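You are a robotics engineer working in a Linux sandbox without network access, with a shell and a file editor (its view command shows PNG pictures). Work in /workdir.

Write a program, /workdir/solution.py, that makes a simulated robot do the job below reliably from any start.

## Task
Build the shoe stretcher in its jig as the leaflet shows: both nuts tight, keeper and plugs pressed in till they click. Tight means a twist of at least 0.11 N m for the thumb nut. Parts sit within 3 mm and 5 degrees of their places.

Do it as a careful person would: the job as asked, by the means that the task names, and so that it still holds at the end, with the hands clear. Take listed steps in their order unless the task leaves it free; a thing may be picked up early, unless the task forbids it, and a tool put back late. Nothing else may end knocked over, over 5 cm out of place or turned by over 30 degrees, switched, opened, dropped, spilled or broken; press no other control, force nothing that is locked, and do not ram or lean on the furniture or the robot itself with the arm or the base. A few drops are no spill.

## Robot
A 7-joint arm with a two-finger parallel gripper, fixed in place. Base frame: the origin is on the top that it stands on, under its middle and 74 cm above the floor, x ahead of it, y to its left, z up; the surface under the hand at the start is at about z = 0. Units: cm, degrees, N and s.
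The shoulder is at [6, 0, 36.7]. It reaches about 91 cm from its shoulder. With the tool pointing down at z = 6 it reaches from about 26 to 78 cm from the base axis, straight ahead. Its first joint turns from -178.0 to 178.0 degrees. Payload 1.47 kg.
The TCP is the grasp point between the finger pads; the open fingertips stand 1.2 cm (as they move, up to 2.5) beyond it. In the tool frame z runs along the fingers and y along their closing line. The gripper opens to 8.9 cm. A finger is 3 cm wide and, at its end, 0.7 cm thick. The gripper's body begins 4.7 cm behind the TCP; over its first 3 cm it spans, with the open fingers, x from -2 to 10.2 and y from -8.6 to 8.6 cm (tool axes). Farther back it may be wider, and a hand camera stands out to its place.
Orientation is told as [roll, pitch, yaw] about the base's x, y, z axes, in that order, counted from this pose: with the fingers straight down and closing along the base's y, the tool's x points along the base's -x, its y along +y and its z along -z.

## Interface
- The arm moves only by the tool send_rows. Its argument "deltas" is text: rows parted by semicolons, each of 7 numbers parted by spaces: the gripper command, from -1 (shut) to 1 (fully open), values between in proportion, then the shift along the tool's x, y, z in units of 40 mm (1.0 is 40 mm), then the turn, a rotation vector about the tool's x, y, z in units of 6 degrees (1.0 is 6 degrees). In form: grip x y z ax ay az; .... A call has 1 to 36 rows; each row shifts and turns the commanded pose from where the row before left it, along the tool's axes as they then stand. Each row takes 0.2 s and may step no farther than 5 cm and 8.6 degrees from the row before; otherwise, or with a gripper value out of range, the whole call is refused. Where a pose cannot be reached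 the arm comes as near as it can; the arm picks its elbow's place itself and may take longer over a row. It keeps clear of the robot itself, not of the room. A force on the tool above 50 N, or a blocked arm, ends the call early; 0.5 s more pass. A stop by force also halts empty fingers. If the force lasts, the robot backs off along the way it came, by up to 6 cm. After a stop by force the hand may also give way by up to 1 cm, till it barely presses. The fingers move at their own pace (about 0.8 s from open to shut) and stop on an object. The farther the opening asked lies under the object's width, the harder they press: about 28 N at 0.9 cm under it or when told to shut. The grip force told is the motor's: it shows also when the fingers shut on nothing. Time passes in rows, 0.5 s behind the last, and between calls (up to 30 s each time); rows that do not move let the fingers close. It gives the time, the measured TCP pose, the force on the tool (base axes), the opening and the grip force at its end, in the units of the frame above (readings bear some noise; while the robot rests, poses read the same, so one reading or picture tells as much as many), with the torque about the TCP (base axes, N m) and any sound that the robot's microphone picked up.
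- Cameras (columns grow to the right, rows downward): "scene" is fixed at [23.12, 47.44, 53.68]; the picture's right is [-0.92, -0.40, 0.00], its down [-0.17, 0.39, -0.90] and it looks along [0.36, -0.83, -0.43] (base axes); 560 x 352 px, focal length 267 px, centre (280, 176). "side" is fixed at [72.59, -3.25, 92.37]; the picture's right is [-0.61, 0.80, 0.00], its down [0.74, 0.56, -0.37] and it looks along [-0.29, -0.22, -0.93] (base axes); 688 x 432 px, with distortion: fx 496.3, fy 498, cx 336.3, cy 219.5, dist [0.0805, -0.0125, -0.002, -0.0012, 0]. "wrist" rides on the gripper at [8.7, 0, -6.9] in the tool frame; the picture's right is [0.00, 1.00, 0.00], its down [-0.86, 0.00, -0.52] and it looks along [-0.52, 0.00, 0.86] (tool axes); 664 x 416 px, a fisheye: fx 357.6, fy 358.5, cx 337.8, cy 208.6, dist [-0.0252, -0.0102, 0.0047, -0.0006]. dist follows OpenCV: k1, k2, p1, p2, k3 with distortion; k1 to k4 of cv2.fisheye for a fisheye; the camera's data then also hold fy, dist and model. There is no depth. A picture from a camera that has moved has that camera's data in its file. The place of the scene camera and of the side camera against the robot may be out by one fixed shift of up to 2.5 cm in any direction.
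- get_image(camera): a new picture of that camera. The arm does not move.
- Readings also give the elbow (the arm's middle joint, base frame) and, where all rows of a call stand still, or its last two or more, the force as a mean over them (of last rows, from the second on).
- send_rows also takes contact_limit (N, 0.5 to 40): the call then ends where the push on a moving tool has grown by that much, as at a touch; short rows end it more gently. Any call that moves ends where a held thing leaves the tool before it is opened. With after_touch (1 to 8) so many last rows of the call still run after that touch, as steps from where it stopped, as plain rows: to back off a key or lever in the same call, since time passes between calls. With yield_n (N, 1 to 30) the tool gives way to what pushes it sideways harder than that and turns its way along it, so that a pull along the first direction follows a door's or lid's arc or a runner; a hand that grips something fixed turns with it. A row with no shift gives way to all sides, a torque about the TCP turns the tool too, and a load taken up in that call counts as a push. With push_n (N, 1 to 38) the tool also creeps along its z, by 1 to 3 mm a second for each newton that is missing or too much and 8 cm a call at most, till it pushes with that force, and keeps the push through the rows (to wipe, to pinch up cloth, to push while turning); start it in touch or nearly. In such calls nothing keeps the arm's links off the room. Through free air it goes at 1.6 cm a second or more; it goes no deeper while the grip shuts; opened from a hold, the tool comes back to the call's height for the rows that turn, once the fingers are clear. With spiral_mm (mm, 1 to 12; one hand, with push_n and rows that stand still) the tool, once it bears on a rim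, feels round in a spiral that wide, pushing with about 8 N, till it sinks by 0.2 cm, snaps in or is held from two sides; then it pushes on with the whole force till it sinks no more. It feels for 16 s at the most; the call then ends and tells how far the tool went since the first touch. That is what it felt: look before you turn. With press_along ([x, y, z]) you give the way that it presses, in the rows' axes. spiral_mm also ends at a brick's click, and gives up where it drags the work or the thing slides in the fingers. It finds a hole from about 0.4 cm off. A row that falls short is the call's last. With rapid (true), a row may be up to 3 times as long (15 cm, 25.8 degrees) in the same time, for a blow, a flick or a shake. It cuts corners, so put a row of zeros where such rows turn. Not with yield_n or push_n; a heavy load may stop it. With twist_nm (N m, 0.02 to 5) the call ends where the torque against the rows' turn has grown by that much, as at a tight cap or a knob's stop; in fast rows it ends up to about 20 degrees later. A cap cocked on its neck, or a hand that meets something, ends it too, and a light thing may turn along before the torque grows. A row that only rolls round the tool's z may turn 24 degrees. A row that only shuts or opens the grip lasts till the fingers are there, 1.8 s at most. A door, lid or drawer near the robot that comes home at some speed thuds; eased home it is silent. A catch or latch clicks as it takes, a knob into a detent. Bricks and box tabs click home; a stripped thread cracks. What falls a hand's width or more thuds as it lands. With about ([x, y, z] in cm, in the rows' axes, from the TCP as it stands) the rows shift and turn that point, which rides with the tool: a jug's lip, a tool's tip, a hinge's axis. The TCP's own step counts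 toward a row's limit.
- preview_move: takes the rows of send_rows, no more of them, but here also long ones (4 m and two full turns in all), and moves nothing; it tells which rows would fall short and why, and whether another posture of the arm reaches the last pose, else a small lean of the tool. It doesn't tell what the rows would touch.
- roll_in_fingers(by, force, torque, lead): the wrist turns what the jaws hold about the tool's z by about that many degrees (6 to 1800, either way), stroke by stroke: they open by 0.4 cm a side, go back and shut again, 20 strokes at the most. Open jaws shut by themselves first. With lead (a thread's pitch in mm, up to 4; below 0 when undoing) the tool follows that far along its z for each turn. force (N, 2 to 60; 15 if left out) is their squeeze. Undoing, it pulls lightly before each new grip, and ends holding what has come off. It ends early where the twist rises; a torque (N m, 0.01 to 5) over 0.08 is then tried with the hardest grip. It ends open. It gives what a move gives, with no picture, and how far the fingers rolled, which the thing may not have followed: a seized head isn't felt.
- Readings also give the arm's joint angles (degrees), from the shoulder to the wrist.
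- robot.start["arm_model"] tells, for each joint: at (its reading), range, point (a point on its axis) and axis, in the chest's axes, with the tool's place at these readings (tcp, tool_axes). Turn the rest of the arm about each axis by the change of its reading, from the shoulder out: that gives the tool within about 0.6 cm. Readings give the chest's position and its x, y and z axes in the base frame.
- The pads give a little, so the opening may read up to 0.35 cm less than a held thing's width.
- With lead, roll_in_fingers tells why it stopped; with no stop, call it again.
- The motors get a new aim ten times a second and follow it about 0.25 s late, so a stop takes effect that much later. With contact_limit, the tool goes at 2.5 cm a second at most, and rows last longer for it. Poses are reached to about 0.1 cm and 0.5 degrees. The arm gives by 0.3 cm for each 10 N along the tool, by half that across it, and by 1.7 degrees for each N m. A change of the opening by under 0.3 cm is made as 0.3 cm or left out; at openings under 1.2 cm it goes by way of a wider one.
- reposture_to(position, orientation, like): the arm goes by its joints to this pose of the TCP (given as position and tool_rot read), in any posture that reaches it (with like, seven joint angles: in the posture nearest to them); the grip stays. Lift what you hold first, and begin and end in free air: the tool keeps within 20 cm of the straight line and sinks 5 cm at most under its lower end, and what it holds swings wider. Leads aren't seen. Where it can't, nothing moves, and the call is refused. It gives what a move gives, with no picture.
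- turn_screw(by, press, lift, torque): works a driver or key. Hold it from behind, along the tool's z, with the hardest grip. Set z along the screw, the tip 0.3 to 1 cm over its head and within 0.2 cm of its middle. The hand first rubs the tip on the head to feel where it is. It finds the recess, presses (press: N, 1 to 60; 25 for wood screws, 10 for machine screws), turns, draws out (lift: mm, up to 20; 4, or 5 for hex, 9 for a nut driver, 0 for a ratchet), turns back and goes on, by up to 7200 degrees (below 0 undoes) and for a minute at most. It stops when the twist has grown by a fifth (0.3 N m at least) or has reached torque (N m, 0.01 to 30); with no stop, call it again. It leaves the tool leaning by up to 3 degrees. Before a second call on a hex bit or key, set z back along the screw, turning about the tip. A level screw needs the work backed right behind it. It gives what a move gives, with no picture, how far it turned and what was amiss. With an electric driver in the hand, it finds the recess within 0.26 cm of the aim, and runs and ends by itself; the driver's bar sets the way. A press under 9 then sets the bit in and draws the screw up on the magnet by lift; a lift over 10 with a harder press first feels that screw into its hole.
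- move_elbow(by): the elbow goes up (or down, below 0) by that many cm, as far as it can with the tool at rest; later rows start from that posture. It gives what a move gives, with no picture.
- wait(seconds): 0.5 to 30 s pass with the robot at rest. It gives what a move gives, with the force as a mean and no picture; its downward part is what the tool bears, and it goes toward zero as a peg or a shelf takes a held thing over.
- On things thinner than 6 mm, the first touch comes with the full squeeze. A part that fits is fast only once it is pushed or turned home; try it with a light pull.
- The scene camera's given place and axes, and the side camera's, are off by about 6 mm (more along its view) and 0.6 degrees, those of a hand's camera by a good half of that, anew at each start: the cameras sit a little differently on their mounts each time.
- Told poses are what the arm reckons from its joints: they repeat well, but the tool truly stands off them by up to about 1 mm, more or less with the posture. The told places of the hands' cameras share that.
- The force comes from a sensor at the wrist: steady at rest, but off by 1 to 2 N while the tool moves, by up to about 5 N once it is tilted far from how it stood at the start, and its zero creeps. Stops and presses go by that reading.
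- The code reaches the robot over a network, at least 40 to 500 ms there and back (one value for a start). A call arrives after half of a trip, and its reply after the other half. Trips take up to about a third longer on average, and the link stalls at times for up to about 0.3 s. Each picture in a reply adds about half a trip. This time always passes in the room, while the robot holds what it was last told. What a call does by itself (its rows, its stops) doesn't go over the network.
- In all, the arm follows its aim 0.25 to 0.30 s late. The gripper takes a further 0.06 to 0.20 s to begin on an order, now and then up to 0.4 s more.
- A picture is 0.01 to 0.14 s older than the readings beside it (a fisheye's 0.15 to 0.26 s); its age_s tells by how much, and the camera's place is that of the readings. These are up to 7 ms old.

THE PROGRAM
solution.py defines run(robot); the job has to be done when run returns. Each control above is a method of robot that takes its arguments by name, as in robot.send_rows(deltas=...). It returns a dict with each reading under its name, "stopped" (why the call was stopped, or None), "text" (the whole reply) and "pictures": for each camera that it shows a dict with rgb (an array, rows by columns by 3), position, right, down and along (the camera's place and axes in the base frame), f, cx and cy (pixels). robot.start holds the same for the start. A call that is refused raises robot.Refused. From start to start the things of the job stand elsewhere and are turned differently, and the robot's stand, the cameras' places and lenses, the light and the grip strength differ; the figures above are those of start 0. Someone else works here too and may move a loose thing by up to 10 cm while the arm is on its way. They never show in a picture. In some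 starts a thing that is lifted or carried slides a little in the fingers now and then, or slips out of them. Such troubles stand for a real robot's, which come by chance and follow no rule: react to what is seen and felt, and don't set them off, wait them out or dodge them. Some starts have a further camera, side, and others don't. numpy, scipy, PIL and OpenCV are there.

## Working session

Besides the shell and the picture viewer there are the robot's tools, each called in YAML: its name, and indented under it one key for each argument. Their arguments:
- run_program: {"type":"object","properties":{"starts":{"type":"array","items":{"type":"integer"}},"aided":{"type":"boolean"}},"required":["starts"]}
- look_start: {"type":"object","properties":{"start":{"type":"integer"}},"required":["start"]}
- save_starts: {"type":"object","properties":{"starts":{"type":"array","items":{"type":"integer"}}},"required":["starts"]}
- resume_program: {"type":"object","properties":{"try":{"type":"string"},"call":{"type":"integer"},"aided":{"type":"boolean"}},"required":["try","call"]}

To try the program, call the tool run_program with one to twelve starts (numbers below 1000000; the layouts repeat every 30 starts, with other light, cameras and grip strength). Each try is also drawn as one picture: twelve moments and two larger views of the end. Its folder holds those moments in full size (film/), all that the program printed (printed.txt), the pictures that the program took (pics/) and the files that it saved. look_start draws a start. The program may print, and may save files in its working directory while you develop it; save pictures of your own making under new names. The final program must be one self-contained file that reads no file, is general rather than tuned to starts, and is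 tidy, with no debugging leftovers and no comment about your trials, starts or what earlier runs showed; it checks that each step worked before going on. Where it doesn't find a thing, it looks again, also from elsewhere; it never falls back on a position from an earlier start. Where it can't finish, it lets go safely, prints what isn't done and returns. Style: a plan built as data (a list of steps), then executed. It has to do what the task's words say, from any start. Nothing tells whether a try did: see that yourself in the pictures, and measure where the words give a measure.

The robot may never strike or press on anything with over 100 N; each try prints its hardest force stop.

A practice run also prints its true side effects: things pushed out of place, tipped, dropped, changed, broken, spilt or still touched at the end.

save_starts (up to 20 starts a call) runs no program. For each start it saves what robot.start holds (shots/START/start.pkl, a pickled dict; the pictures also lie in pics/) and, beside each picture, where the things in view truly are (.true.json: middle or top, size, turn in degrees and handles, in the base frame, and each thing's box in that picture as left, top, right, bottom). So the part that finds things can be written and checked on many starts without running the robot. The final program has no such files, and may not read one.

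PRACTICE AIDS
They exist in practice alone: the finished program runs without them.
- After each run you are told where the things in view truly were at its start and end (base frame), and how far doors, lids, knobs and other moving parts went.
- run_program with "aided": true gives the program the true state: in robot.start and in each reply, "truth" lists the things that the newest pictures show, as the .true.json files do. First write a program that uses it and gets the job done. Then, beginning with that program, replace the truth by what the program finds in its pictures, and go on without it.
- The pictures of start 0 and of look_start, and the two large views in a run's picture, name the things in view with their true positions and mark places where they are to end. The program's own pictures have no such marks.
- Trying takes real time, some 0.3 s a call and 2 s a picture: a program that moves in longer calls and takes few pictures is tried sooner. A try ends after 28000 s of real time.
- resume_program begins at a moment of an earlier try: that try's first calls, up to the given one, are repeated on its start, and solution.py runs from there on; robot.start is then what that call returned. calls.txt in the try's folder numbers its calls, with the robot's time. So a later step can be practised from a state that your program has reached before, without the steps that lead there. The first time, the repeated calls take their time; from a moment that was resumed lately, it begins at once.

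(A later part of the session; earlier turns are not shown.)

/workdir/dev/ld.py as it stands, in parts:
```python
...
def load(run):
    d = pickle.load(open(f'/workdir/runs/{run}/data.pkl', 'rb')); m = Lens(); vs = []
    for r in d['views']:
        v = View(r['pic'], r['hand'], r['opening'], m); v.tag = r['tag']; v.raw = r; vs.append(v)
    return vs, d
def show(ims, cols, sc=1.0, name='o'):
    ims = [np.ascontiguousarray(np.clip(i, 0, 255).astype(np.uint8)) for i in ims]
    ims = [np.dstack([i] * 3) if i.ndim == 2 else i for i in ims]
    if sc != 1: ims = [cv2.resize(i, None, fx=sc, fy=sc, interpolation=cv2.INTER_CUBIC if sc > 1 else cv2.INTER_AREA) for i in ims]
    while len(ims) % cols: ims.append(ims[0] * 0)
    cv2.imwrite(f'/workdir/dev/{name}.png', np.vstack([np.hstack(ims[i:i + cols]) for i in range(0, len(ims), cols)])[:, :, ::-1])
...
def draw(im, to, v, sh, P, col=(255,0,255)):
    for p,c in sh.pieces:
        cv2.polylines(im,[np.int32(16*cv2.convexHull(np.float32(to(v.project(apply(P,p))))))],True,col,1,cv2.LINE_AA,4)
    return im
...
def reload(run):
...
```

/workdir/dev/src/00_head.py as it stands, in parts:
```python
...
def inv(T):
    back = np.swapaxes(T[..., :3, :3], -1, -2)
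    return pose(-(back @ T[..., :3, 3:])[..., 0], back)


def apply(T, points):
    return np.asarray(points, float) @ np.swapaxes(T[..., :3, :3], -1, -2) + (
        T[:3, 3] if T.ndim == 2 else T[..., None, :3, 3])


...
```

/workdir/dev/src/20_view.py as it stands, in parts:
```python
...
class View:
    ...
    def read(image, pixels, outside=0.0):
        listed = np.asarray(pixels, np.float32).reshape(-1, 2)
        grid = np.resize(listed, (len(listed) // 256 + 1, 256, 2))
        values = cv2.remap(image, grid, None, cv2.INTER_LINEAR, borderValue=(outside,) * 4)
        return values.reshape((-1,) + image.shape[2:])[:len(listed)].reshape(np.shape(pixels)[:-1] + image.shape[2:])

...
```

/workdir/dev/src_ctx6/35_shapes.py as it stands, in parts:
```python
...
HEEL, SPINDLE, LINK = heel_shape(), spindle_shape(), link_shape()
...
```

run_program:
  starts: [16,19,21,22,25,26,27,28,29]
  aided: true

```text
start 16: the program ran to its end; ended at 594 s after 230 calls; force stops 0; side effects: none; picture: runs/025_start16/film.png
truly, at the start (base frame, cm): toe half middle [29.3, 68.5, 2.2], turned -5.0 degrees; toe half middle [35.9, 77.9, 2.2], turned 16.0 degrees; heel block middle [5.9, 23.4, 2.3], turned -90.0 degrees; spreader spindle middle [36.3, 48.5, 3.0], turned -91.0 degrees; toe link middle [39.4, 31.7, 1.9], turned -91.0 degrees; brass keeper middle [38.0, 13.4, 0.9], turned -158.0 degrees; thumb nut middle [44.1, 14.3, 0.5], turned -148.0 degrees; bunion plug middle [42.9, 60.5, 1.8], turned 114.0 degrees; bunion plug middle [47.1, 72.2, 1.0], turned -13.0 degrees; thumb nut middle [44.2, 40.4, 1.3], turned 129.0 degrees; bunion plug middle [28.3, 34.3, 2.2], turned 178.0 degrees; bunion plug middle [43.5, 69.4, 1.0], turned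 -114.0 degrees; brass spacer middle [36.4, 11.1, 0.7], turned -106.0 degrees; knurled nut middle [43.0, 3.5, 0.7], turned -90.0 degrees; sanding sleeve middle [27.5, 7.2, 2.5], turned -90.0 degrees; knurled nut middle [35.5, 2.0, 0.7], turned -90.0 degrees
truly, at the end (base frame, cm): toe half middle [21.9, 39.3, 3.4], turned -90.0 degrees; toe half middle [27.3, 39.2, 3.4], turned -90.0 degrees; heel block middle [-0.5, 23.4, 2.3], turned -85.0 degrees; spreader spindle middle [36.3, 48.5, 3.0], turned -91.0 degrees; toe link middle [39.4, 31.7, 1.9], turned -91.0 degrees; brass keeper middle [38.0, 13.4, 0.9], turned -158.0 degrees; thumb nut middle [44.1, 14.3, 0.5], turned -148.0 degrees; bunion plug middle [42.9, 60.5, 1.8], turned 114.0 degrees; bunion plug middle [47.1, 72.2, 1.0], turned -13.0 degrees; thumb nut middle [44.2, 40.4, 1.3], turned 129.0 degrees; bunion plug middle [7.8, 45.7, 1.0], turned -150.0 degrees; bunion plug middle [43.5, 69.4, 1.0], turned -114.0 degrees; sanding sleeve middle [27.5, 7.2, 2.5], turned -90.0 degrees; parts board middle [39.4, 40.5, 1.3], turned -91.0 degrees; brass spacer middle [36.4, 11.1, 0.7], turned -106.0 degrees; rubber drum middle [25.5, -1.5, 2.5], turned -90.0 degrees
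Stopped: no way to take the heel block. Not done: heel block, spindle, keeper, toe link, left nut, right nut, left instep plug, right instep plug, left front plug, right front plug.

start 19: the program ran to its end; ended at 1251 s after 436 calls; force stops 0; side effects: none; picture: runs/025_start19/film.png
truly, at the start (base frame, cm): toe half middle [14.3, 29.6, 2.2], turned 96.0 degrees; toe half middle [5.6, 34.8, 2.2], turned 98.0 degrees; heel block middle [69.4, 48.1, 2.3], turned -137.0 degrees; spreader spindle middle [32.3, 36.5, 3.0], turned 0.0 degrees; toe link middle [49.0, 40.0, 1.9], turned 0.0 degrees; brass keeper middle [65.5, 32.8, 0.9], turned -129.0 degrees; thumb nut middle [47.9, 32.3, 0.9], turned 153.0 degrees; bunion plug middle [44.9, 43.6, 1.8], turned 110.0 degrees; bunion plug middle [53.2, 42.6, 1.8], turned 19.0 degrees; thumb nut middle [48.8, 10.9, 0.5], turned 151.0 degrees; bunion plug middle [57.1, 31.2, 1.0], turned -33.0 degrees; bunion plug middle [16.3, 44.1, 1.0], turned -162.0 degrees; leaflet middle [31.7, 57.9, 13.3], turned 0.0 degrees; parts board middle [40.3, 39.7, 1.3], turned 0.0 degrees
truly, at the end (base frame, cm): toe half middle [40.7, 21.8, 3.4], turned 0.0 degrees; toe half middle [40.7, 27.1, 3.4], turned 0.0 degrees; heel block middle [21.2, 24.4, 3.5], turned 1.0 degrees; spreader spindle middle [24.2, 24.4, 4.6], turned 0.0 degrees; toe link middle [46.2, 24.5, 4.2], turned 1.0 degrees; brass keeper middle [22.1, 24.4, 5.8], turned -178.0 degrees; thumb nut middle [46.3, 26.6, 4.9], turned -178.0 degrees; bunion plug middle [37.6, 22.3, 5.6], turned 90.0 degrees; bunion plug middle [42.8, 27.0, 4.2], turned 12.0 degrees; thumb nut middle [46.2, 22.3, 4.9], turned -164.0 degrees; bunion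 plug middle [42.8, 21.9, 4.2], turned -33.0 degrees; bunion plug middle [37.7, 26.6, 5.6], turned 169.0 degrees; parts board middle [40.3, 39.7, 1.3], turned 0.0 degrees; sanding sleeve middle [72.8, 27.5, 2.5], turned 0.0 degrees; leaflet middle [31.7, 57.9, 13.3], turned 0.0 degrees; brass spacer middle [71.0, 36.5, 0.7], turned 0.0 degrees
The shoe stretcher is built.

start 21: the program ran to its end; ended at 1456 s after 584 calls; force stops 0; side effects: none; picture: runs/025_start21/film.png
truly, at the start (base frame, cm): toe half middle [14.8, 27.5, 2.2], turned 53.0 degrees; toe half middle [8.7, 31.1, 2.2], turned 42.0 degrees; heel block middle [42.8, -6.1, 2.3], turned 125.0 degrees; spreader spindle middle [33.8, 18.5, 3.0], turned -48.0 degrees; toe link middle [47.7, 8.5, 1.9], turned -48.0 degrees; brass keeper middle [36.2, -12.6, 0.9], turned 130.0 degrees; thumb nut middle [43.7, 3.9, 1.3], turned -4.0 degrees; bunion plug middle [31.2, 8.3, 2.2], turned 175.0 degrees; bunion plug middle [29.9, 32.3, 1.8], turned 114.0 degrees; thumb nut middle [30.0, -9.1, 0.5], turned 124.0 degrees; bunion plug middle [9.8, 39.6, 1.0], turned 14.0 degrees; bunion plug middle [29.9, 1.6, 2.2], turned 142.0 degrees; sanding sleeve middle [56.8, -17.9, 2.5], turned -45.0 degrees; brass spacer middle [61.9, -10.3, 0.7], turned -45.0 degrees; rubber drum middle [61.5, -25.5, 2.5], turned -45.0 degrees; knurled nut middle [66.1, -15.9, 0.7], turned -45.0 degrees
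truly, at the end (base frame, cm): toe half middle [30.0, 0.7, 3.4], turned -45.0 degrees; toe half middle [33.8, 4.6, 3.4], turned -45.0 degrees; heel block middle [18.1, 16.5, 3.5], turned -45.0 degrees; spreader spindle middle [14.7, 41.6, 1.5], turned -7.0 degrees; toe link middle [47.7, 8.5, 1.9], turned -48.0 degrees; brass keeper middle [38.3, -34.3, 0.9], turned 120.0 degrees; thumb nut middle [43.7, 3.9, 1.3], turned -4.0 degrees; bunion plug middle [42.5, -25.8, 1.0], turned 124.0 degrees; bunion plug middle [29.9, 32.3, 1.8], turned 114.0 degrees; thumb nut middle [30.0, -9.1, 0.5], turned 124.0 degrees; bunion plug middle [10.5, 44.8, 1.0], turned -19.0 degrees; bunion plug middle [29.7, -27.3, 1.0], turned 61.0 degrees; parts board middle [41.6, 14.8, 1.3], turned -48.0 degrees; leaflet middle [53.5, 31.5, 13.3], turned -45.0 degrees; brass spacer middle [61.9, -10.3, 0.7], turned -45.0 degrees; sanding sleeve middle [56.8, -17.9, 2.5], turned -45.0 degrees
Stopped: the spindle does not go into its place. Not done: spindle, keeper, toe link, left nut, right nut, left instep plug, right instep plug, left front plug, right front plug.

start 22: the program ran to its end; ended at 1396 s after 510 calls; force stops 0; side effects: none; picture: runs/025_start22/film.png
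truly, at the start (base frame, cm): toe half middle [71.2, 23.2, 2.2], turned -38.0 degrees; toe half middle [75.2, 39.9, 2.2], turned 17.0 degrees; heel block middle [26.8, -3.5, 2.3], turned -70.0 degrees; spreader spindle middle [39.7, 15.3, 2.8], turned 26.0 degrees; toe link middle [49.8, -6.4, 1.9], turned -134.0 degrees; brass keeper middle [38.6, -11.3, 1.7], turned -150.0 degrees; thumb nut middle [36.4, -17.4, 0.5], turned -12.0 degrees; bunion plug middle [63.2, 11.0, 1.8], turned -21.0 degrees; bunion plug middle [54.1, 3.4, 1.8], turned 82.0 degrees; thumb nut middle [42.1, -4.4, 1.3], turned 18.0 degrees; bunion plug middle [51.6, -19.4, 1.0], turned 125.0 degrees; bunion plug middle [69.8, 16.6, 1.8], turned -73.0 degrees; parts board middle [55.7, 0.1, 1.3], turned -134.0 degrees
truly, at the end (base frame, cm): toe half middle [43.1, 12.3, 3.4], turned -135.0 degrees; toe half middle [46.9, 8.5, 3.4], turned -135.0 degrees; heel block middle [58.9, 24.3, 3.5], turned -134.0 degrees; spreader spindle middle [56.7, 22.0, 4.6], turned -135.0 degrees; toe link middle [41.2, 6.5, 4.2], turned -134.0 degrees; brass keeper middle [58.3, 23.6, 5.8], turned -134.0 degrees; thumb nut middle [39.5, 8.0, 4.9], turned 19.0 degrees; bunion plug middle [45.3, 7.1, 4.1], turned 146.0 degrees; bunion plug middle [41.6, 10.7, 4.1], turned -127.0 degrees; thumb nut middle [42.6, 4.9, 4.9], turned 23.0 degrees; bunion plug middle [48.7, 11.0, 5.5], turned 170.0 degrees; bunion plug middle [45.6, 14.1, 5.6], turned -71.0 degrees; parts board middle [55.7, 0.1, 1.3], turned -134.0 degrees; sanding sleeve middle [24.5, -14.4, 2.5], turned -135.0 degrees; brass spacer middle [32.2, -19.5, 0.7], turned -135.0 degrees; knurled nut middle [26.5, -23.7, 0.7], turned -135.0 degrees
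The shoe stretcher is built.

start 25: the program ran to its end; ended at 1344 s after 493 calls; force stops 0; side effects: none; picture: runs/025_start25/film.png
truly, at the start (base frame, cm): toe half middle [12.4, 28.5, 2.2], turned 104.0 degrees; toe half middle [0.1, 28.5, 2.2], turned 103.0 degrees; heel block middle [61.8, 8.8, 2.3], turned -4.0 degrees; spreader spindle middle [42.4, 19.3, 3.2], turned -153.0 degrees; toe link middle [49.5, 37.7, 1.9], turned -2.0 degrees; brass keeper middle [59.3, 41.7, 1.7], turned -64.0 degrees; thumb nut middle [62.5, 24.7, 0.5], turned 95.0 degrees; bunion plug middle [8.5, 43.4, 1.0], turned -22.0 degrees; bunion plug middle [47.4, 31.7, 1.8], turned 135.0 degrees; thumb nut middle [59.2, 17.3, 0.5], turned -64.0 degrees; bunion plug middle [57.0, 36.4, 1.8], turned 9.0 degrees; bunion plug middle [65.7, 32.8, 1.0], turned -168.0 degrees
truly, at the end (base frame, cm): toe half middle [40.7, 21.7, 3.4], turned 0.0 degrees; toe half middle [40.7, 27.1, 3.4], turned 0.0 degrees; heel block middle [21.2, 24.4, 3.5], turned 1.0 degrees; spreader spindle middle [24.2, 24.4, 4.6], turned 1.0 degrees; toe link middle [46.3, 24.5, 4.2], turned 2.0 degrees; brass keeper middle [22.1, 24.4, 5.8], turned 1.0 degrees; thumb nut middle [46.2, 26.6, 4.9], turned 97.0 degrees; bunion plug middle [37.6, 26.7, 5.6], turned -62.0 degrees; bunion plug middle [42.8, 27.0, 4.2], turned 107.0 degrees; thumb nut middle [46.3, 22.2, 4.9], turned -73.0 degrees; bunion plug middle [42.8, 21.8, 4.2], turned -171.0 degrees; bunion plug middle [37.7, 22.3, 5.5], turned -157.0 degrees; parts board middle [40.7, 37.7, 1.3], turned -2.0 degrees; sanding sleeve middle [72.8, 27.5, 2.5], turned 0.0 degrees; brass spacer middle [71.0, 36.5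, 0.7], turned 0.0 degrees; leaflet middle [31.6, 57.8, 13.3], turned 4.0 degrees
The shoe stretcher is built.

start 26: the program ran to its end; ended at 1949 s after 705 calls; force stops 0; side effects: none; picture: runs/025_start26/film.png
truly, at the start (base frame, cm): toe half middle [66.6, 14.9, 2.2], turned -53.0 degrees; toe half middle [61.5, 31.7, 2.2], turned -37.0 degrees; heel block middle [22.0, -11.2, 2.3], turned 109.0 degrees; spreader spindle middle [33.4, 9.7, 2.1], turned -56.0 degrees; toe link middle [43.1, -13.4, 1.9], turned -135.0 degrees; brass keeper middle [35.7, -27.2, 0.9], turned -66.0 degrees; thumb nut middle [29.0, -24.5, 0.5], turned 169.0 degrees; bunion plug middle [76.6, 14.2, 1.0], turned 106.0 degrees; bunion plug middle [61.3, -8.0, 1.0], turned 106.0 degrees; thumb nut middle [48.2, 3.7, 0.5], turned 103.0 degrees; bunion plug middle [38.5, -9.2, 1.8], turned -115.0 degrees; bunion plug middle [30.1, -5.2, 1.0], turned 23.0 degrees; parts board middle [49.1, -7.1, 1.3], turned -135.0 degrees; leaflet middle [68.4, -16.2, 13.3], turned -134.0 degrees; brass spacer middle [25.1, -26.5, 0.7], turned -135.0 degrees; sanding sleeve middle [17.5, -21.4, 2.5], turned -135.0 degrees
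truly, at the end (base frame, cm): toe half middle [36.1, 5.2, 3.4], turned -136.0 degrees; toe half middle [40.0, 1.5, 3.4], turned -135.0 degrees; heel block middle [19.5, -4.7, 2.7], turned 130.0 degrees; spreader spindle middle [31.4, 26.8, 1.5], turned -30.0 degrees; toe link middle [43.1, -13.4, 1.9], turned -135.0 degrees; brass keeper middle [35.7, -27.2, 0.9], turned -66.0 degrees; thumb nut middle [29.0, -24.5, 0.5], turned 169.0 degrees; bunion plug middle [76.6, 14.2, 1.0], turned 106.0 degrees; bunion plug middle [61.3, -8.0, 1.0], turned 106.0 degrees; thumb nut middle [48.2, 3.7, 0.5], turned 103.0 degrees; bunion plug middle [38.5, -9.2, 1.8], turned -115.0 degrees; bunion plug middle [30.1, -5.2, 1.0], turned 23.0 degrees; parts board middle [49.1, -7.1, 1.3], turned -135.0 degrees; leaflet middle [68.4, -16.2, 13.3], turned -134.0 degrees
Stopped: no heel block to be found. Not done: heel block, spindle, keeper, toe link, left nut, right nut, left instep plug, right instep plug, left front plug, right front plug.

start 27: the program ran to its end; ended at 1561 s after 552 calls; force stops 0; side effects: none; picture: runs/025_start27/film.png
truly, at the start (base frame, cm): toe half middle [68.4, 34.8, 2.2], turned -41.0 degrees; toe half middle [71.7, 45.6, 2.2], turned -62.0 degrees; heel block middle [29.9, -2.1, 2.3], turned 138.0 degrees; spreader spindle middle [59.5, 15.0, 3.0], turned -135.0 degrees; toe link middle [50.2, 0.7, 1.9], turned -135.0 degrees; brass keeper middle [25.0, 7.3, 0.9], turned -36.0 degrees; thumb nut middle [31.3, 16.5, 0.5], turned -50.0 degrees; bunion plug middle [78.6, 23.5, 0.8], turned -24.0 degrees; bunion plug middle [69.0, 13.1, 2.1], turned -135.0 degrees; thumb nut middle [62.2, 2.5, 0.9], turned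 78.0 degrees; bunion plug middle [72.3, 21.5, 1.8], turned 50.0 degrees; bunion plug middle [55.4, 1.7, 1.8], turned -69.0 degrees
truly, at the end (base frame, cm): toe half middle [43.1, 19.4, 3.4], turned -135.0 degrees; toe half middle [46.9, 15.6, 3.4], turned -135.0 degrees; heel block middle [59.0, 31.4, 3.5], turned -134.0 degrees; spreader spindle middle [56.7, 29.1, 4.6], turned -135.0 degrees; toe link middle [41.1, 13.5, 4.2], turned -133.0 degrees; brass keeper middle [58.3, 30.7, 5.8], turned -134.0 degrees; thumb nut middle [39.5, 15.1, 4.9], turned -116.0 degrees; bunion plug middle [45.6, 21.2, 5.5], turned -52.0 degrees; bunion plug middle [41.6, 17.8, 4.1], turned -91.0 degrees; thumb nut middle [42.6, 12.0, 4.9], turned -57.0 degrees; bunion plug middle [45.3, 14.2, 4.1], turned 50.0 degrees; bunion plug middle [48.7, 18.1, 5.6], turned -41.0 degrees; parts board middle [56.2, 7.1, 1.3], turned -135.0 degrees; sanding sleeve middle [24.5, -7.3, 2.5], turned -135.0 degrees; leaflet middle [69.4, -8.5, 13.3], turned -135.0 degrees; brass spacer middle [32.2, -12.4, 0.7], turned -135.0 degrees
The shoe stretcher is built.

start 28: the program ran to its end; ended at 1899 s after 751 calls; force stops 0; side effects: none; picture: runs/025_start28/film.png
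truly, at the start (base frame, cm): toe half middle [57.3, 28.0, 2.2], turned -35.0 degrees; toe half middle [77.1, 22.3, 2.2], turned -19.0 degrees; heel block middle [19.3, -3.3, 2.3], turned 59.0 degrees; spreader spindle middle [42.4, 7.0, 3.2], turned 150.0 degrees; toe link middle [43.1, -13.4, 1.9], turned -135.0 degrees; brass keeper middle [29.1, -17.3, 0.9], turned 173.0 degrees; thumb nut middle [37.4, -32.8, 0.5], turned 154.0 degrees; bunion plug middle [61.7, -6.4, 1.0], turned 74.0 degrees; bunion plug middle [25.8, -10.1, 1.0], turned -45.0 degrees; thumb nut middle [31.5, -21.8, 0.8], turned 140.0 degrees; bunion plug middle [59.5, 6.0, 1.8], turned -37.0 degrees; bunion plug middle [68.2, 10.8, 1.0], turned 19.0 degrees
truly, at the end (base frame, cm): toe half middle [36.1, 5.3, 3.4], turned -135.0 degrees; toe half middle [39.9, 1.4, 3.4], turned -135.0 degrees; heel block middle [51.9, 17.2, 3.5], turned -134.0 degrees; spreader spindle middle [49.7, 15.0, 4.6], turned -135.0 degrees; toe link middle [34.0, -0.6, 4.2], turned -136.0 degrees; brass keeper middle [51.2, 16.6, 5.8], turned -134.0 degrees; thumb nut middle [35.6, -2.2, 4.9], turned 180.0 degrees; bunion plug middle [34.6, 3.7, 4.2], turned 122.0 degrees; bunion plug middle [41.7, 3.9, 5.5], turned -147.0 degrees; thumb nut middle [32.5, 1.0, 4.9], turned -174.0 degrees; bunion plug middle [38.6, 7.1, 5.5], turned -31.0 degrees; bunion plug middle [38.3, 0.0, 4.1], turned -44.0 degrees; parts board middle [49.1, -7.1, 1.3], turned -135.0 degrees; sanding sleeve middle [17.5, -21.4, 2.5], turned -135.0 degrees; brass spacer middle [25.1, -26.5, 0.7], turned -135.0 degrees; leaflet middle [65.6, -17.8, 13.3], turned -134.0 degrees
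The shoe stretcher is built.

start 29: the program ran to its end; ended at 1305 s after 481 calls; force stops 0; side effects: none; picture: runs/025_start29/film.png
truly, at the start (base frame, cm): toe half middle [67.5, 32.8, 2.2], turned -43.0 degrees; toe half middle [82.4, 35.1, 2.2], turned -63.0 degrees; heel block middle [30.4, 7.4, 2.3], turned 29.0 degrees; spreader spindle middle [45.5, 17.9, 3.2], turned -56.0 degrees; toe link middle [50.2, 0.7, 1.9], turned -135.0 degrees; brass keeper middle [44.8, -4.0, 1.7], turned -136.0 degrees; thumb nut middle [45.5, 32.4, 0.5], turned -123.0 degrees; bunion plug middle [77.1, 21.8, 1.0], turned -28.0 degrees; bunion plug middle [57.6, 3.6, 1.8], turned -94.0 degrees; thumb nut middle [52.6, -17.2, 0.5], turned -30.0 degrees; bunion plug middle [38.7, -11.7, 1.0], turned -102.0 degrees; bunion plug middle [39.3, 6.8, 1.0], turned -126.0 degrees; leaflet middle [74.1, -2.3, 13.3], turned -134.0 degrees; parts board middle [56.2, 7.1, 1.3], turned -135.0 degrees; brass spacer middle [32.2, -12.4, 0.7], turned -135.0 degrees; knurled nut middle [32.9, -20.9, 0.7], turned -135.0 degrees
truly, at the end (base frame, cm): toe half middle [43.1, 19.3, 3.4], turned -135.0 degrees; toe half middle [46.9, 15.6, 3.4], turned -135.0 degrees; heel block middle [58.9, 31.3, 3.5], turned -134.0 degrees; spreader spindle middle [56.7, 29.1, 4.6], turned -135.0 degrees; toe link middle [41.0, 13.5, 4.2], turned -135.0 degrees; brass keeper middle [58.3, 30.7, 5.8], turned -134.0 degrees; thumb nut middle [39.6, 15.1, 4.9], turned -143.0 degrees; bunion plug middle [48.7, 18.1, 5.5], turned -25.0 degrees; bunion plug middle [41.6, 17.7, 4.2], turned -75.0 degrees; thumb nut middle [42.6, 12.0, 4.9], turned -19.0 degrees; bunion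 plug middle [45.6, 21.2, 5.5], turned -58.0 degrees; bunion plug middle [45.3, 14.1, 4.1], turned -130.0 degrees; parts board middle [56.2, 7.1, 1.3], turned -135.0 degrees; sanding sleeve middle [24.5, -7.3, 2.5], turned -135.0 degrees; brass spacer middle [32.2, -12.4, 0.7], turned -135.0 degrees; leaflet middle [74.1, -2.3, 13.3], turned -134.0 degrees
The shoe stretcher is built.
```

```bash
cd /workdir/dev; ./sm 025_start16 025_start21 025_start26 | cut -c1-330; ./sm 025_start19 025_start22 025_start25 025_start27 025_start28 025_start29 | grep '==\|!!\|SP\[\|noclick\|HAND\|NUDGE\|FORCE\|end calls' | cut -c1-200
```

```text
== 025_start16
Ltoe#22: ASIDE(plug t0) T0.05 ASIDE(half t0) NUDGE ASIDE(half t0) T0.03 ASIDE(half t0) T0.17 l0/0 T0.03 | chk [-0.08, 0.03, 0.09] a0.82
Rtoe#106: l10/10 T-0.01 | chk [0.02, 0.02, 0.1] a0.89
heel block#131: !!the heel block is no longer where it was 
heel block#146: ASIDE(block t0) NUDGE !!no way to take the heel block 
heel block#159: ASIDE(block t0) NUDGE !!no way to take the heel block 
heel block#172: NUDGE ASIDE(block t0) NUDGE !!no way to take the heel block 
heel block#185: ASIDE(block t0) NUDGE !!no way to take the heel block 
heel block#198: ASIDE(block t0) NUDGE !!no way to take the heel block 
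heel block#211: NUDGE ASIDE(block t0) NUDGE !!no way to take the heel block 
end calls 230 views 73 clock 594 cpu 56
== 025_start21
Ltoe#24: ASIDE(plug t0) !!a part slipped out of the fingers 
Ltoe#49: ASIDE(plug t0) T0.00 l15/15 T0.04 | chk [0.15, -0.11, -0.01] a0.76
Rtoe#96: l10/10 T0.01 | chk [0.19, -0.15, 0.05] a0.74
heel block#123: ASIDE(block t0) T-0.04 ASIDE(spindle t1) T0.03 ASIDE(keeper t0) T0.01 !!the heel block is no longer where it was 
heel block#194: l35/35 T0.43 SP[0.13, 0.04, 0.01] | chk [0.12, 0.18, 0.01] a0.99
spindle#224: l15/15 HAND[-0.24, 0.21, 1.63] t23 T2.79 SP[-0.27, 0.18, 0.64] HAND[-0.17, 0.2, 1.46] t20 T2.73 SP[-0.28, 0.1, 0.43] HAND[-0.19, 0.19, 1.43] t20 T2.88 SP[-0.09, 0.1, 0.32] !!the spindle does not go into its place T0.69 
spindle#274: l15/11 HAND[0.08, -0.02, 0.14] t45 T2.00 SP[0.03, -0.61, 0.6] HAND[0.02, 0.18, 0.52] t36 !!the spindle has turned in the fingers T1.01 
spindle#318: NUDGE l20/20 HAND[-0.24, 0.23, 1.41] t47 T1.38 SP[0.08, 0.23, 1.04] HAND[-0.23, 0.17, 0.89] t46 T2.52 SP[-0.06, 0.19, 0.97] HAND[-0.18, 0.15, 0.72] t47 T2.48 SP[0.01, -0.03, 0.9] !!the spindle does not go into its place T0.81 
spindle#371: l15/11 HAND[0.11, -0.16, -0.31] t8 T1.94 SP[0.15, 0.35, 0.85] HAND[-0.02, -0.25, -0.45] t38 T1.68 SP[0.17, 0.35, 0.81] HAND[-0.02, -0.24, -0.23] t26 T3.13 SP[0.41, 0.57, 0.87] !!the spindle does not go into its place T1.02 
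spindle#425: l15/10 HAND[0.07, 0.01, 0.19] t41 T1.64 SP[0.85, 0.14, 0.24] HAND[-0.04, 0.26, 0.48] t33 T1.79 SP[0.17, -0.8, 0.54] HAND[0.01, 0.37, 0.87] t34 T2.11 SP[1.05, -0.35, 0.34] !!the spindle does not go into its place T1.10 
spindle#478: l14/16 HAND[-0.01, 0.17, 1.18] t46 T2.54 SP[0.02, 0.2, 1.04] HAND[0.02, 0.15, 1.02] t42 T2.56 SP[-0.05, 0.19, 1.11] HAND[0.02, 0.18, 1.12] t43 T2.79 SP[0.04, 0.12, 1.03] !!the spindle does not go into its place T0.91 
spindle#529: l14/15 HAND[-0.21, 0.37, 1.36] t44 T2.42 SP[0.13, 0.01, 1.49] HAND[-0.19, 0.34, 1.2] t44 T2.62 SP[0.67, 0.43, 1.33] HAND[-0.18, 0.29, 0.99] t44 T2.59 SP[0.19, -0.03, 1.27] !!the spindle does not go into its place T1.06 
end calls 584 views 122 clock 1456 cpu 155
== 025_start26
Ltoe#17: ASIDE(spindle t5) T0.06 l5/5 T0.45 SP[-0.03, 0.13, -0.13] | chk [0.02, 0.12, 0.01] a0.85
Rtoe#58: l20/20 HAND[-0.13, -0.15, 0.25] t0 T0.54 SP[0.07, 0.16, 0.01] | chk [-0.05, -0.08, 0.04] a0.84
heel block#82: l25/25 !!a part slipped out of the fingers 
heel block#100: gone(block) gone(block) gone(block) gone(block) gone(block) !!no heel block to be found 
heel block#215: gone(plug) gone(plug) gone(block) gone(block) gone(block) !!no heel block to be found 
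heel block#318: gone(plug) gone(block) gone(block) gone(block) !!no heel block to be found 
heel block#411: gone(link) gone(plug) gone(plug) gone(block) gone(block) gone(block) !!no heel block to be found 
heel block#515: gone(block) gone(block) gone(block) !!no heel block to be found 
heel block#611: gone(block) gone(block) gone(block) !!no heel block to be found 
end calls 705 views 266 clock 1949 cpu 172
== 025_start19
Ltoe#15: l0/0 HAND[0.15, -0.04, 0.25] t4 T0.37 SP[0.03, 0.02, 0.14] | chk [-0.08, 0.04, 0.03] a0.85
heel block#67: l20/20 HAND[0.05, 0.04, 0.27] t4 T0.41 SP[0.01, 0.05, 0.22] | chk [0.04, -0.06, -0.06] a0.99
keeper#121: l10/10 T0.24 1N noclick -0.14 PRESS T0.22 16N* | chk [0.0, -0.1, -0.13] a0.94
Rnut#224: l0/0 !!a part slipped out of the fingers 
RfrontP#401: l0/0 HAND[0.18, -0.02, -0.03] t0 T0.77>0.52 @[0.09, 0.02] 8N* | chk [0.03, 0.04, -0.03] a0.92
end calls 436 views 85 clock 1250 cpu 64
== 025_start22
Rtoe#80: l5/5 HAND[0.13, 0.05, 0.11] t4 T0.06 | chk [0.01, 0.06, -0.03] a0.91
heel block#107: l15/15 !!a part slipped out of the fingers 
spindle#155: l0/0 !!a part slipped out of the fingers 
keeper#206: ASIDE(keeper t87) !!a part slipped out of the fingers 
keeper#225: l28/25 T0.25 1N noclick -0.13 PRESS T0.34 11N* | chk [-0.15, -0.06, -0.11] a0.84
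RfrontP#472: l0/0 HAND[0.28, 0.14, 0.13] t1 T0.98>0.70 @[0.06, 0.0] 16N* | chk [-0.02, -0.04, -0.1] a0.90
end calls 510 views 101 clock 1396 cpu 67
== 025_start25
Ltoe#21: ASIDE(spindle t1) T-0.04 ASIDE(half t0) T-0.06 l0/0 T0.47 SP[0.17, 0.02, -0.09] | chk [-0.13, -0.02, 0.01] a0.84
heel block#114: l10/10 HAND[-0.16, 0.01, -0.0] t7 T0.32 SP[0.3, 0.01, 0.45] | chk [0.06, -0.07, -0.03] a0.99
spindle#141: l1/4 !!a part slipped out of the fingers 
keeper#185: ASIDE(keeper t90) T0.03 l38/15 T0.33 0N noclick -0.05 PRESS T0.23 15N* | chk [-0.04, 0.02, -0.15] a0.95
end calls 493 views 96 clock 1344 cpu 68
== 025_start27
Ltoe#18: ASIDE(half t0) T0.02 l0/0 !!a part slipped out of the fingers 
heel block#108: l5/5 HAND[-0.0, 0.23, 0.0] t0 T0.37 SP[-0.04, 0.1, -0.11] | chk [-0.01, -0.11, -0.16] a0.99
spindle#134: l1/0 !!a part slipped out of the fingers 
keeper#176: l10/10 HAND[0.36, -0.22, 0.1] t4 T1.03>1.02 T1.04>1.03 T1.05>1.03 T1.04>1.03 T1.03>1.01 T0.79>0.58 @[0.16, -0.11] 2N noclick -0.13 PRESS T0.33 14N* | chk [-0.03, 0.06, -0.09] a0.96
RinstepP#398: ASIDE(plug t180) T0.06 l31/20 T0.67>0.58 @[-0.02, -0.01] 31N noclick 0.11 PRESS T0.77 10N* | chk [-0.03, -0.01, -0.12] a0.96
LfrontP#467: l0/0 HAND[0.22, 0.15, -0.09] t0 T0.77>0.62 @[0.06, 0.07] 12N* | chk [-0.04, -0.05, -0.16] a0.93
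RfrontP#502: l68/25 T0.72>0.54 @[-0.01, -0.04] 16N noclick -0.02 PRESS T0.70 21N* | chk [0.01, 0.0, -0.12] a0.89
end calls 552 views 97 clock 1561 cpu 66
== 025_start28
Ltoe#15: ASIDE(spindle t0) T-0.12 !!the toe half is no longer where it was 
Ltoe#48: ASIDE(half t0) T0.01 l5/5 T0.46 SP[0.2, 0.05, -0.18] | chk [0.19, 0.2, -0.0] a0.83
heel block#120: l25/25 HAND[-0.16, 0.02, 0.33] t3 T0.88 SP[-0.12, 0.07, 0.26] | chk [0.18, 0.06, -0.12] a0.98
spindle#146: l0/0 HAND[0.0, -0.22, -0.39] t5 T0.89 SP[-0.09, 0.04, -0.18] | chk [0.0, -0.07, -0.07] a0.57
keeper#175: l10/10 HAND[0.27, 0.14, -0.02] t1 T0.93>0.92 T0.94>0.93 T0.92>0.91 T0.92>0.91 T0.16 @[-0.19, 0.14] 1N noclick -0.22 PRESS T0.26 22N* | chk [0.03, -0.06, -0.16] a0.95
LinstepP#402: ASIDE(plug t171) T0.39 ASIDE(plug t171) T0.02 l58/35 T0.74>0.61 @[-0.04, 0.0] 17N noclick -0.03 PRESS T0.61 15N* | chk [-0.01, -0.03, -0.11] a0.96
RinstepP#490: ASIDE(plug t171) T-0.05 ASIDE(plug t180) T-0.03 l5/5 HAND[0.02, -0.2, -0.12] t0 T0.72>0.62 @[0.02, -0.05] 9N* | chk [-0.01, 0.0, -0.13] a0.95
LfrontP#563: l63/30 HAND[-0.05, -0.18, -0.13] t1 T0.77>0.51 @[-0.01, 0.02] 29N noclick 0.17 PRESS T- 0N noclick -0.02 !!the left front plug is not home | chk [0.54, 0.18, 1.18] a0.05
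RfrontP#703: l68/25 T0.65>0.52 @[0.01, -0.02] 28N noclick -0.01 PRESS T0.52 8N* | chk [-0.07, 0.04, -0.06] a0.91
end calls 751 views 123 clock 1899 cpu 123
== 025_start29
spindle#135: !!the spindle is no longer where it was 
LinstepP#317: l10/10 T0.77>0.60 @[0.09, 0.02] 28N noclick 0.02 PRESS T0.63 19N* | chk [0.01, -0.05, -0.08] a0.94
end calls 481 views 91 clock 1305 cpu 65
```

```bash
cd /workdir/dev; ./lg 025_start21 '> do  spindle' 62 200 | grep -v 'notice_small\|reposture\|jig moved\|fit toe\|fit heel'; ./lg 025_start26 '> do  heel' 16 220
```

```text
> do  spindle [call 224, t 549]
  > inspect  <spindle [-30.05   9.18   1.5 ] y44.9 t0.4 s0.80> [call 224, t 549]
  < inspect True <spindle [-29.96   9.25   1.52] y45.1 t0.4 s0.69> TRUE spreader spindle d[ 0.02 -0.02  0.02] dyaw 0.2 tilt 0
  < choose_grasp <grasp c3.85 w1.0 open 2.4/2.4 lean 15/15 q[ 68.  27.   0. 139.  38.  24.  32.]>
  > take  <spindle [-29.96   9.25   1.52] y45.1 t0.4 s0.69>  [call 228, t 560]
    fit spindle (v55) moved [-0.1  -0.02  0.  ] [-0.   -0.05 -0.12] agreed 0.83 -> [-30.01   9.17   1.52] y45.0 t0.4 T spreader spindle d[-0.08 -0.04  0.02] dyaw 0.1 tilt 0
    #233 send_rows {'contact_limit': 6} p[18.19, 35.0, 3.26] q[ 62  27   5 140  32  21  36] F[0.1, -0.3, 0.3] M[0.05, -0.01, -0.01] w2.45  
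  > insert  spindle [call 235, t 576]
    fit spindle (v56) moved [-0.01  0.01  0.03] [-0.11 -0.1  -0.05] agreed 0.12 -> [-9.52  0.02  8.93] y0.5 t0.5 
    fit spindle (v56) moved [-0.18  0.17 -0.48] [-2.9  -2.97  0.04] agreed 0.13 -> [-9.75  0.02  8.36] y0.6 t3.8 
    in hand  TRUE spreader spindle d[-0.24  0.21  1.63] dyaw -0.5 tilt 23
    #243 send_rows {'contact_limit': 3.0} p[24.44, 10.03, 9.11] q[ 38  -6 -16 173  34  22  34] F[-0.1, -0.3, -2.0] M[-0.05, -0.09, 0.0] w0.96 stopped in row 4: TOUCH 
    touch True [ 0.01 -0.04  3.04]
    #244 send_rows {'push_n': 8, 'spiral_mm': 3.5} p[24.32, 10.15, 6.98] q[ 41   3 -15 169  51  21  21] F[-0.1, -0.3, -1.7] M[-0.05, -0.1, -0.01] w0.96 stopped in row 15: it sank and bears again, or i
    spiral [-0.27  0.18  0.64]
    fit spindle (v57) moved [-0.02  0.02  0.04] [-0.14 -0.13 -0.04] agreed 0.13 -> [-9.74  0.2   9.46] y-0.9 t0.2 
    fit spindle (v57) moved [ 0.12 -0.12 -0.03] [-1.5  -1.47 -0.01] agreed 0.13 -> [-9.54  0.2   9.37] y-0.9 t2.1 
    in hand  TRUE spreader spindle d[-0.17  0.2   1.46] dyaw 0.2 tilt 20
    #250 send_rows {'contact_limit': 3.0} p[24.52, 10.16, 8.99] q[ 40  -5 -16 173  36  21  33] F[0.0, -0.4, -2.2] M[-0.04, -0.08, -0.01] w0.96 stopped in row 4: TOUCH 
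    touch True [ 0.08 -0.    2.98]
    #251 send_rows {'push_n': 8, 'spiral_mm': 3.5} p[24.31, 10.07, 6.77] q[ 41   4 -16 169  55  21  17] F[0.3, -0.7, -0.2] M[0.05, 0.03, 0.0] w1.01 stopped in row 15: it sank and bears again, or is he
    spiral [-0.28  0.1   0.43]
    fit spindle (v58) moved [-0.03  0.02  0.05] [-0.18 -0.16 -0.04] agreed 0.12 -> [-9.82  0.25  9.43] y-0.5 t0.3 
    fit spindle (v58) moved [ 0.1  -0.11  0.06] [-1.2  -1.19 -0.01] agreed 0.13 -> [-9.64  0.25  9.42] y-0.5 t1.7 
    in hand  TRUE spreader spindle d[-0.19  0.19  1.43] dyaw -0.5 tilt 20
    #257 send_rows {'contact_limit': 3.0} p[24.46, 10.03, 9.07] q[ 40  -5 -17 173  36  21  33] F[-0.1, -0.4, -1.8] M[-0.04, -0.1, -0.02] w0.96 stopped in row 4: TOUCH 
    touch True [ 0.02 -0.06  3.13]
    #258 send_rows {'push_n': 8, 'spiral_mm': 3.5} p[24.5, 10.07, 6.66] q[ 41   5 -17 167  52  24  18] F[-0.1, -0.3, -1.0] M[0.0, -0.02, 0.0] w1.01 stopped in row 15: it sank and bears again, or is he
    spiral [-0.09  0.1   0.32]
    TROUBLE the spindle does not go into its place
  TROUBLE the spindle does not go into its place
> recover  [call 260, t 632]
  > set_down    2.40 [call 261, t 634]
    #263 send_rows {'contact_limit': 4} p[18.26, 35.03, 3.94] q[ 57  26   8 141  28  21  38] F[0.7, -0.1, 0.4] M[0.01, 0.17, 0.0] w0.96 stopped in row 7: TOUCH 
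    touch True [0.03 0.06 0.94]
  notice_big + <spindle [-30.1    9.84   1.4 ] y44.6 t3.6 s0.71>  TRUE spreader spindle d[ 0.03  0.1  -0.1 ] dyaw -0.3 tilt 4
> do  spindle [call 274, t 670]
  > inspect  <spindle [-30.1    9.84   1.4 ] y44.6 t3.6 s0.71> [call 274, t 670]
  < inspect True <spindle [-30.03   9.74   1.48] y44.8 t4.2 s0.69> TRUE spreader spindle d[ 0.01 -0.02 -0.02] dyaw -0.1 tilt 4
  < choose_grasp <grasp c3.75 w1.0 open 2.4/2.4 lean 15/11 q[ 74.  30.  -0. 134. -10.  31. -96.]>
  > take  <spindle [-30.03   9.74   1.48] y44.8 t4.2 s0.69>  [call 278, t 683]
    fit spindle (v65) moved [-0.01  0.12 -0.01] [ 0.    0.02 -0.18] agreed 0.66 -> [-30.13   9.82   1.47] y44.6 t4.2 T spreader spindle d[-0.    0.11 -0.03] dyaw -0.3 tilt 4
    #283 send_rows {'contact_limit': 6} p[17.46, 35.93, 3.14] q[ 62  30  10 132 -20  32 -88] F[0.4, 0.2, 0.0] M[-0.02, 0.04, 0.0] w2.40  
  > insert  spindle [call 285, t 701]
> do  heel block [call 82, t 204]
  > inspect  <heel block [28.37 -1.1  -0.15] y-116.5 t0.1 s6.10> [call 82, t 204]
  < inspect True <heel block [28.42 -0.95 -0.01] y-116.7 t0.0 s5.86> TRUE heel block d[ 0.01 -0.02 -0.04] dyaw -0.8 tilt 0
  < choose_grasp <grasp c3.77 w5.4 open 6.8/6.8 lean 25/25 q[-40.  16.   0. 162.  30.  27.   2.]>
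  > take  <heel block [28.42 -0.95 -0.01] y-116.7 t0.0 s5.86>  [call 86, t 216]
    fit heel block (v23) moved [ 0.02 -0.   -0.01] [-0.    0.   -0.01] agreed 0.99 -> [28.41 -0.94 -0.02] y-116.7 t0.0 T heel block d[ 0.03 -0.02 -0.05] dyaw -0.8 tilt 0
    #91 send_rows {'contact_limit': 6} p[21.92, -10.67, 3.94] q[-39  15   0 162  30  26   1] F[-0.2, -0.2, 0.3] M[-0.01, -0.02, 0.01] w6.80  
  > insert  heel block [call 93, t 225]
    #94 send_rows {} p[26.32, -10.83, 10.37] q[-34   3  -1 157  14  43   8] F[-0.1, -0.2, -0.1] M[0.01, 0.0, 0.01] w0.12 stopped in row 5: the held thing left the tool 
    TROUBLE a part slipped out of the fingers
  TROUBLE a part slipped out of the fingers
> recover  [call 94, t 227]
  notice_small - <plug [18.55  0.44 -0.15] y134.1 t0.1 s0.86>
  notice_small + <plug [18.51  0.42 -0.2 ] y133.1 t0.0 s0.80>  TRUE bunion plug d[-0.1 -0.  -0.2] dyaw -25.0 tilt 0
> do  heel block [call 100, t 236]
  notice_big + <heel block [19.66 13.59  0.79] y-20.6 t0.0 s5.00>  TRUE toe link d[-4.62 -1.95  1.16] dyaw -20.7 tilt 0
```

```bash
cd /workdir/dev; export OMP_NUM_THREADS=1; cat > t_x.py <<'E'
exec(open('/workdir/dev/ld.py').read())
ims=[]
for p in sorted(glob.glob('/workdir/runs/02[2345]*/data.pkl')):
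    run=p.split('/')[-2]; vs,d=reload(run); o=[]
    for e in d['events']:
        if e['name']=='fit' and e['shape']=='spindle' and e['by']=='<genexpr>':
            k=e['views'][0]; r=d['views'][k]
            if o and o[-1][0]==k: continue
            t=[t for t in r['truth'] if 'spindle' in t['name']]; loc=apply(inv(e['before']),r['hand'][:3,3]); cam=(inv(e['before'])@r['hand'])[0,0]
            o.append((k,'x%.1f cam%+.0f t%s'%(loc[0],cam,t[0]['tilt'] if t else None)))
            if run=='025_start21' and len(ims)<6 and k in (56,66,67,77,78,87,97,107): ims.append(cv2.resize(draw(np.ascontiguousarray(np.uint8(vs[k].rgb)),lambda x:x,vs[k],SPINDLE,e['before']),(400,250)))
    print(run[4:],o[:1] if run!='025_start21' else o,end='; ')
show(ims,3)
E
timeout 900 python t_x.py
```

```text
start10 [(30, 'x3.7 cam+1 t1')]; start11 [(31, 'x5.2 cam+1 t1')]; start12 [(33, 'x5.3 cam+1 t0')]; start2 [(38, 'x4.8 cam-1 t0')]; start5 []; start7 [(33, 'x4.8 cam-1 t0')]; start8 [(30, 'x5.4 cam+1 t1')]; start9 []; start13 [(33, 'x4.8 cam-1 t1')]; start14 []; start2 [(33, 'x4.8 cam-1 t0')]; start3 [(35, 'x4.8 cam-1 t0')]; start5 [(33, 'x5.2 cam+1 t1')]; start6 [(32, 'x4.9 cam-1 t1')]; start8 [(35, 'x5.5 cam+1 t13')]; start9 [(39, 'x5.2 cam+1 t1')]; start14 [(33, 'x4.8 cam-1 t2')]; start15 [(35, 'x5.1 cam+1 t1')]; start16 []; start17 [(30, 'x5.5 cam+1 t13')]; start18 [(33, 'x4.8 cam-1 t0')]; start19 []; start20 [(33, 'x4.8 cam-1 t3')]; start21 [(39, 'x5.3 cam+1 t48')]; start22 [(33, 'x4.8 cam-1 t1')]; start23 [(30, 'x4.8 cam+1 t3')]; start24 [(33, 'x5.1 cam+1 t1')]; start3 [(35, 'x4.8 cam-1 t0')]; start16 []; start19 [(28, 'x4.8 cam+1 t0')]; start21 [(56, 'x5.9 cam+1 t23'), (57, 'x5.9 cam+1 t20'), (58, 'x5.9 cam+1 t20'), (66, 'x4.8 cam-1 t45'), (67, 'x5.2 cam-1 t36'), (75, 'x4.0 cam+1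 t47'), (76, 'x4.0 cam+1 t46'), (77, 'x4.0 cam+1 t47'), (85, 'x4.8 cam-1 t8'), (86, 'x4.4 cam-1 t38'), (87, 'x4.3 cam-1 t26'), (95, 'x4.8 cam-1 t41'), (96, 'x5.3 cam-1 t33'), (97, 'x5.6 cam-1 t34'), (105, 'x5.1 cam+1 t46'), (106, 'x5.1 cam+1 t42'), (107, 'x5.1 cam+1 t43'), (115, 'x3.8 cam+1 t44'), (116, 'x3.8 cam+1 t44'), (117, 'x3.7 cam+1 t44')]; start22 [(45, 'x4.8 cam-1 t1')]; start25 [(42, 'x4.8 cam-1 t1')]; start26 []; start27 [(43, 'x4.8 cam-1 t1')]; start28 [(38, 'x4.8 cam-1 t5')]; start29 [(40, 'x4.8 cam-1 t0')]; 
```

View /workdir/dev/o.png

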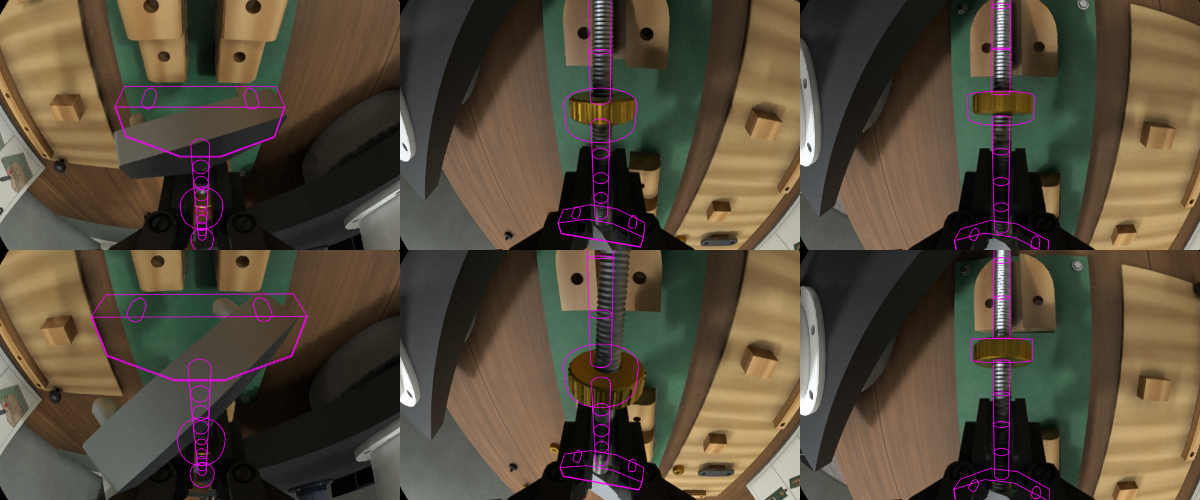

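```bash
cd /workdir/dev; export OMP_NUM_THREADS=1; cat > t_x.py <<'E'
exec(open('/workdir/dev/ld.py').read())
for p in sorted(glob.glob('/workdir/runs/02[2345]*/data.pkl')):
    run=p.split('/')[-2]; d=pickle.load(open(p,'rb')); last=None
    for e in d['events']:
        if e['name']=='fit' and e['shape']=='spindle' and e['by']=='take': last=e
        if e['name']=='fit' and e['shape']=='spindle' and e['by']=='<genexpr>' and last:
            k=e['views'][0]; r=d['views'][k]; r0=d['views'][last['views'][0]]
            t=[t for t in r['truth'] if 'spindle' in t['name']][0]; t0=[t for t in r0['truth'] if 'spindle' in t['name']][0]; H=inv(e['before'])@r['hand']
            roll=np.degrees(np.arcsin(H[2,1]))*np.sign(H[1,1]); pitch=np.degrees(np.arcsin(H[0,2])); dz=apply(e['before'],(0,0,0))[2]-t['centre'][2]
            if t['tilt']>1 or abs(roll)>3: print(run,k,'x%.1f z%.1f roll %.0f pitch %.0f | tilt before %d after %d dz %.2f w %.2f'%(H[0,3],H[2,3],roll,pitch,t0['tilt'],t['tilt'],dz,r['opening']), 'hand roll pick %.0f put %.0f'%(np.degrees(np.arcsin(r0['hand'][2,1])),np.degrees(np.arcsin(r['hand'][2,1]))))
            else: print('   ok x%.1f z%.1f p%.0f w%.2f'%(H[0,3],H[2,3],pitch,r['opening']),end='')
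            last=None
E
timeout 900 python t_x.py; sed -n '/> insert  spindle/,+4p' ../runs/025_start21/log.txt | head -0; sed -n '233,243p' ../runs/025_start21/calls.txt | cut -c1-200
```

```text
022_start10 30 x3.7 z1.6 roll -5 pitch -15 | tilt before 4 after 1 dz 0.04 w 1.01 hand roll pick 0 put 5
   ok x5.2 z1.5 p-15 w0.99   ok x5.3 z1.6 p-15 w0.99   ok x4.8 z1.6 p-0 w0.95   ok x4.8 z1.9 p0 w0.99   ok x5.4 z1.9 p-20 w0.99   ok x4.8 z1.5 p-0 w0.96   ok x4.8 z1.6 p-0 w0.95   ok x4.8 z1.5 p0 w0.96   ok x5.2 z1.6 p-15 w1.01   ok x4.9 z1.6 p-0 w0.96023_start8 35 x5.5 z1.9 roll 1 pitch -20 | tilt before 0 after 13 dz 0.58 w 0.99 hand roll pick 0 put -0
   ok x5.2 z1.5 p-15 w0.99024_start14 33 x4.8 z1.6 roll 0 pitch -0 | tilt before 0 after 2 dz 0.01 w 0.95 hand roll pick 0 put 0
   ok x5.1 z1.6 p-10 w1.00024_start17 30 x5.5 z1.8 roll -0 pitch -20 | tilt before 0 after 13 dz 0.53 w 0.99 hand roll pick 0 put -0
   ok x4.8 z1.6 p0 w0.97024_start20 33 x4.8 z1.6 roll -6 pitch 0 | tilt before 4 after 3 dz 0.22 w 0.94 hand roll pick -0 put -6
024_start21 39 x5.3 z1.5 roll 1 pitch -20 | tilt before 0 after 48 dz 1.14 w 0.96 hand roll pick -0 put -1
024_start21 48 x4.8 z1.6 roll -11 pitch -20 | tilt before 12 after 37 dz 1.11 w 0.96 hand roll pick -0 put 11
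   ok x4.8 z1.6 p-0 w0.96024_start23 30 x4.8 z1.6 roll -1 pitch 0 | tilt before 0 after 3 dz 0.15 w 0.96 hand roll pick 0 put 0
   ok x5.1 z1.6 p-10 w1.00   ok x4.8 z1.5 p-0 w0.96   ok x4.8 z1.6 p-5 w0.96025_start21 56 x5.9 z1.8 roll 0 pitch -15 | tilt before 0 after 23 dz 1.60 w 0.96 hand roll pick 0 put 0
025_start21 66 x4.8 z1.6 roll -11 pitch 0 | tilt before 4 after 45 dz 1.08 w 1.01 hand roll pick -15 put -11
025_start21 75 x4.0 z1.8 roll -0 pitch -20 | tilt before 0 after 47 dz 1.41 w 0.96 hand roll pick 0 put 0
025_start21 85 x4.8 z1.5 roll -11 pitch -0 | tilt before 4 after 8 dz -0.72 w 0.96 hand roll pick -15 put -11
025_start21 95 x4.8 z1.6 roll -11 pitch -0 | tilt before 4 after 41 dz 1.21 w 0.96 hand roll pick -15 put -11
025_start21 105 x5.1 z1.5 roll -4 pitch -15 | tilt before 4 after 46 dz 1.18 w 0.96 hand roll pick -0 put 4
025_start21 115 x3.8 z1.5 roll -4 pitch -15 | tilt before 4 after 44 dz 1.35 w 0.96 hand roll pick 0 put 4
025_start22 45 x4.8 z1.6 roll -10 pitch -0 | tilt before 24 after 1 dz 0.07 w 0.96 hand roll pick 15 put -10
   ok x4.8 z1.6 p-0 w0.95   ok x4.8 z1.6 p-0 w0.96025_start28 38 x4.8 z1.6 roll -0 pitch -0 | tilt before 0 after 5 dz 0.21 w 1.00 hand roll pick -0 put 0
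025_start29 40 x4.8 z1.6 roll -3 pitch 0 | tilt before 4 after 0 dz 0.01 w 0.96 hand roll pick -0 put -3
233 573.3 s send_rows
234 574.6 s send_rows
235 575.7 s send_rows
236 581.3 s send_rows
237 582.5 s send_rows
238 583.4 s send_rows
239 588.8 s send_rows
240 589.0 s get_image
241 590.1 s send_rows
242 591.0 s send_rows
243 592.4 s send_rows
```

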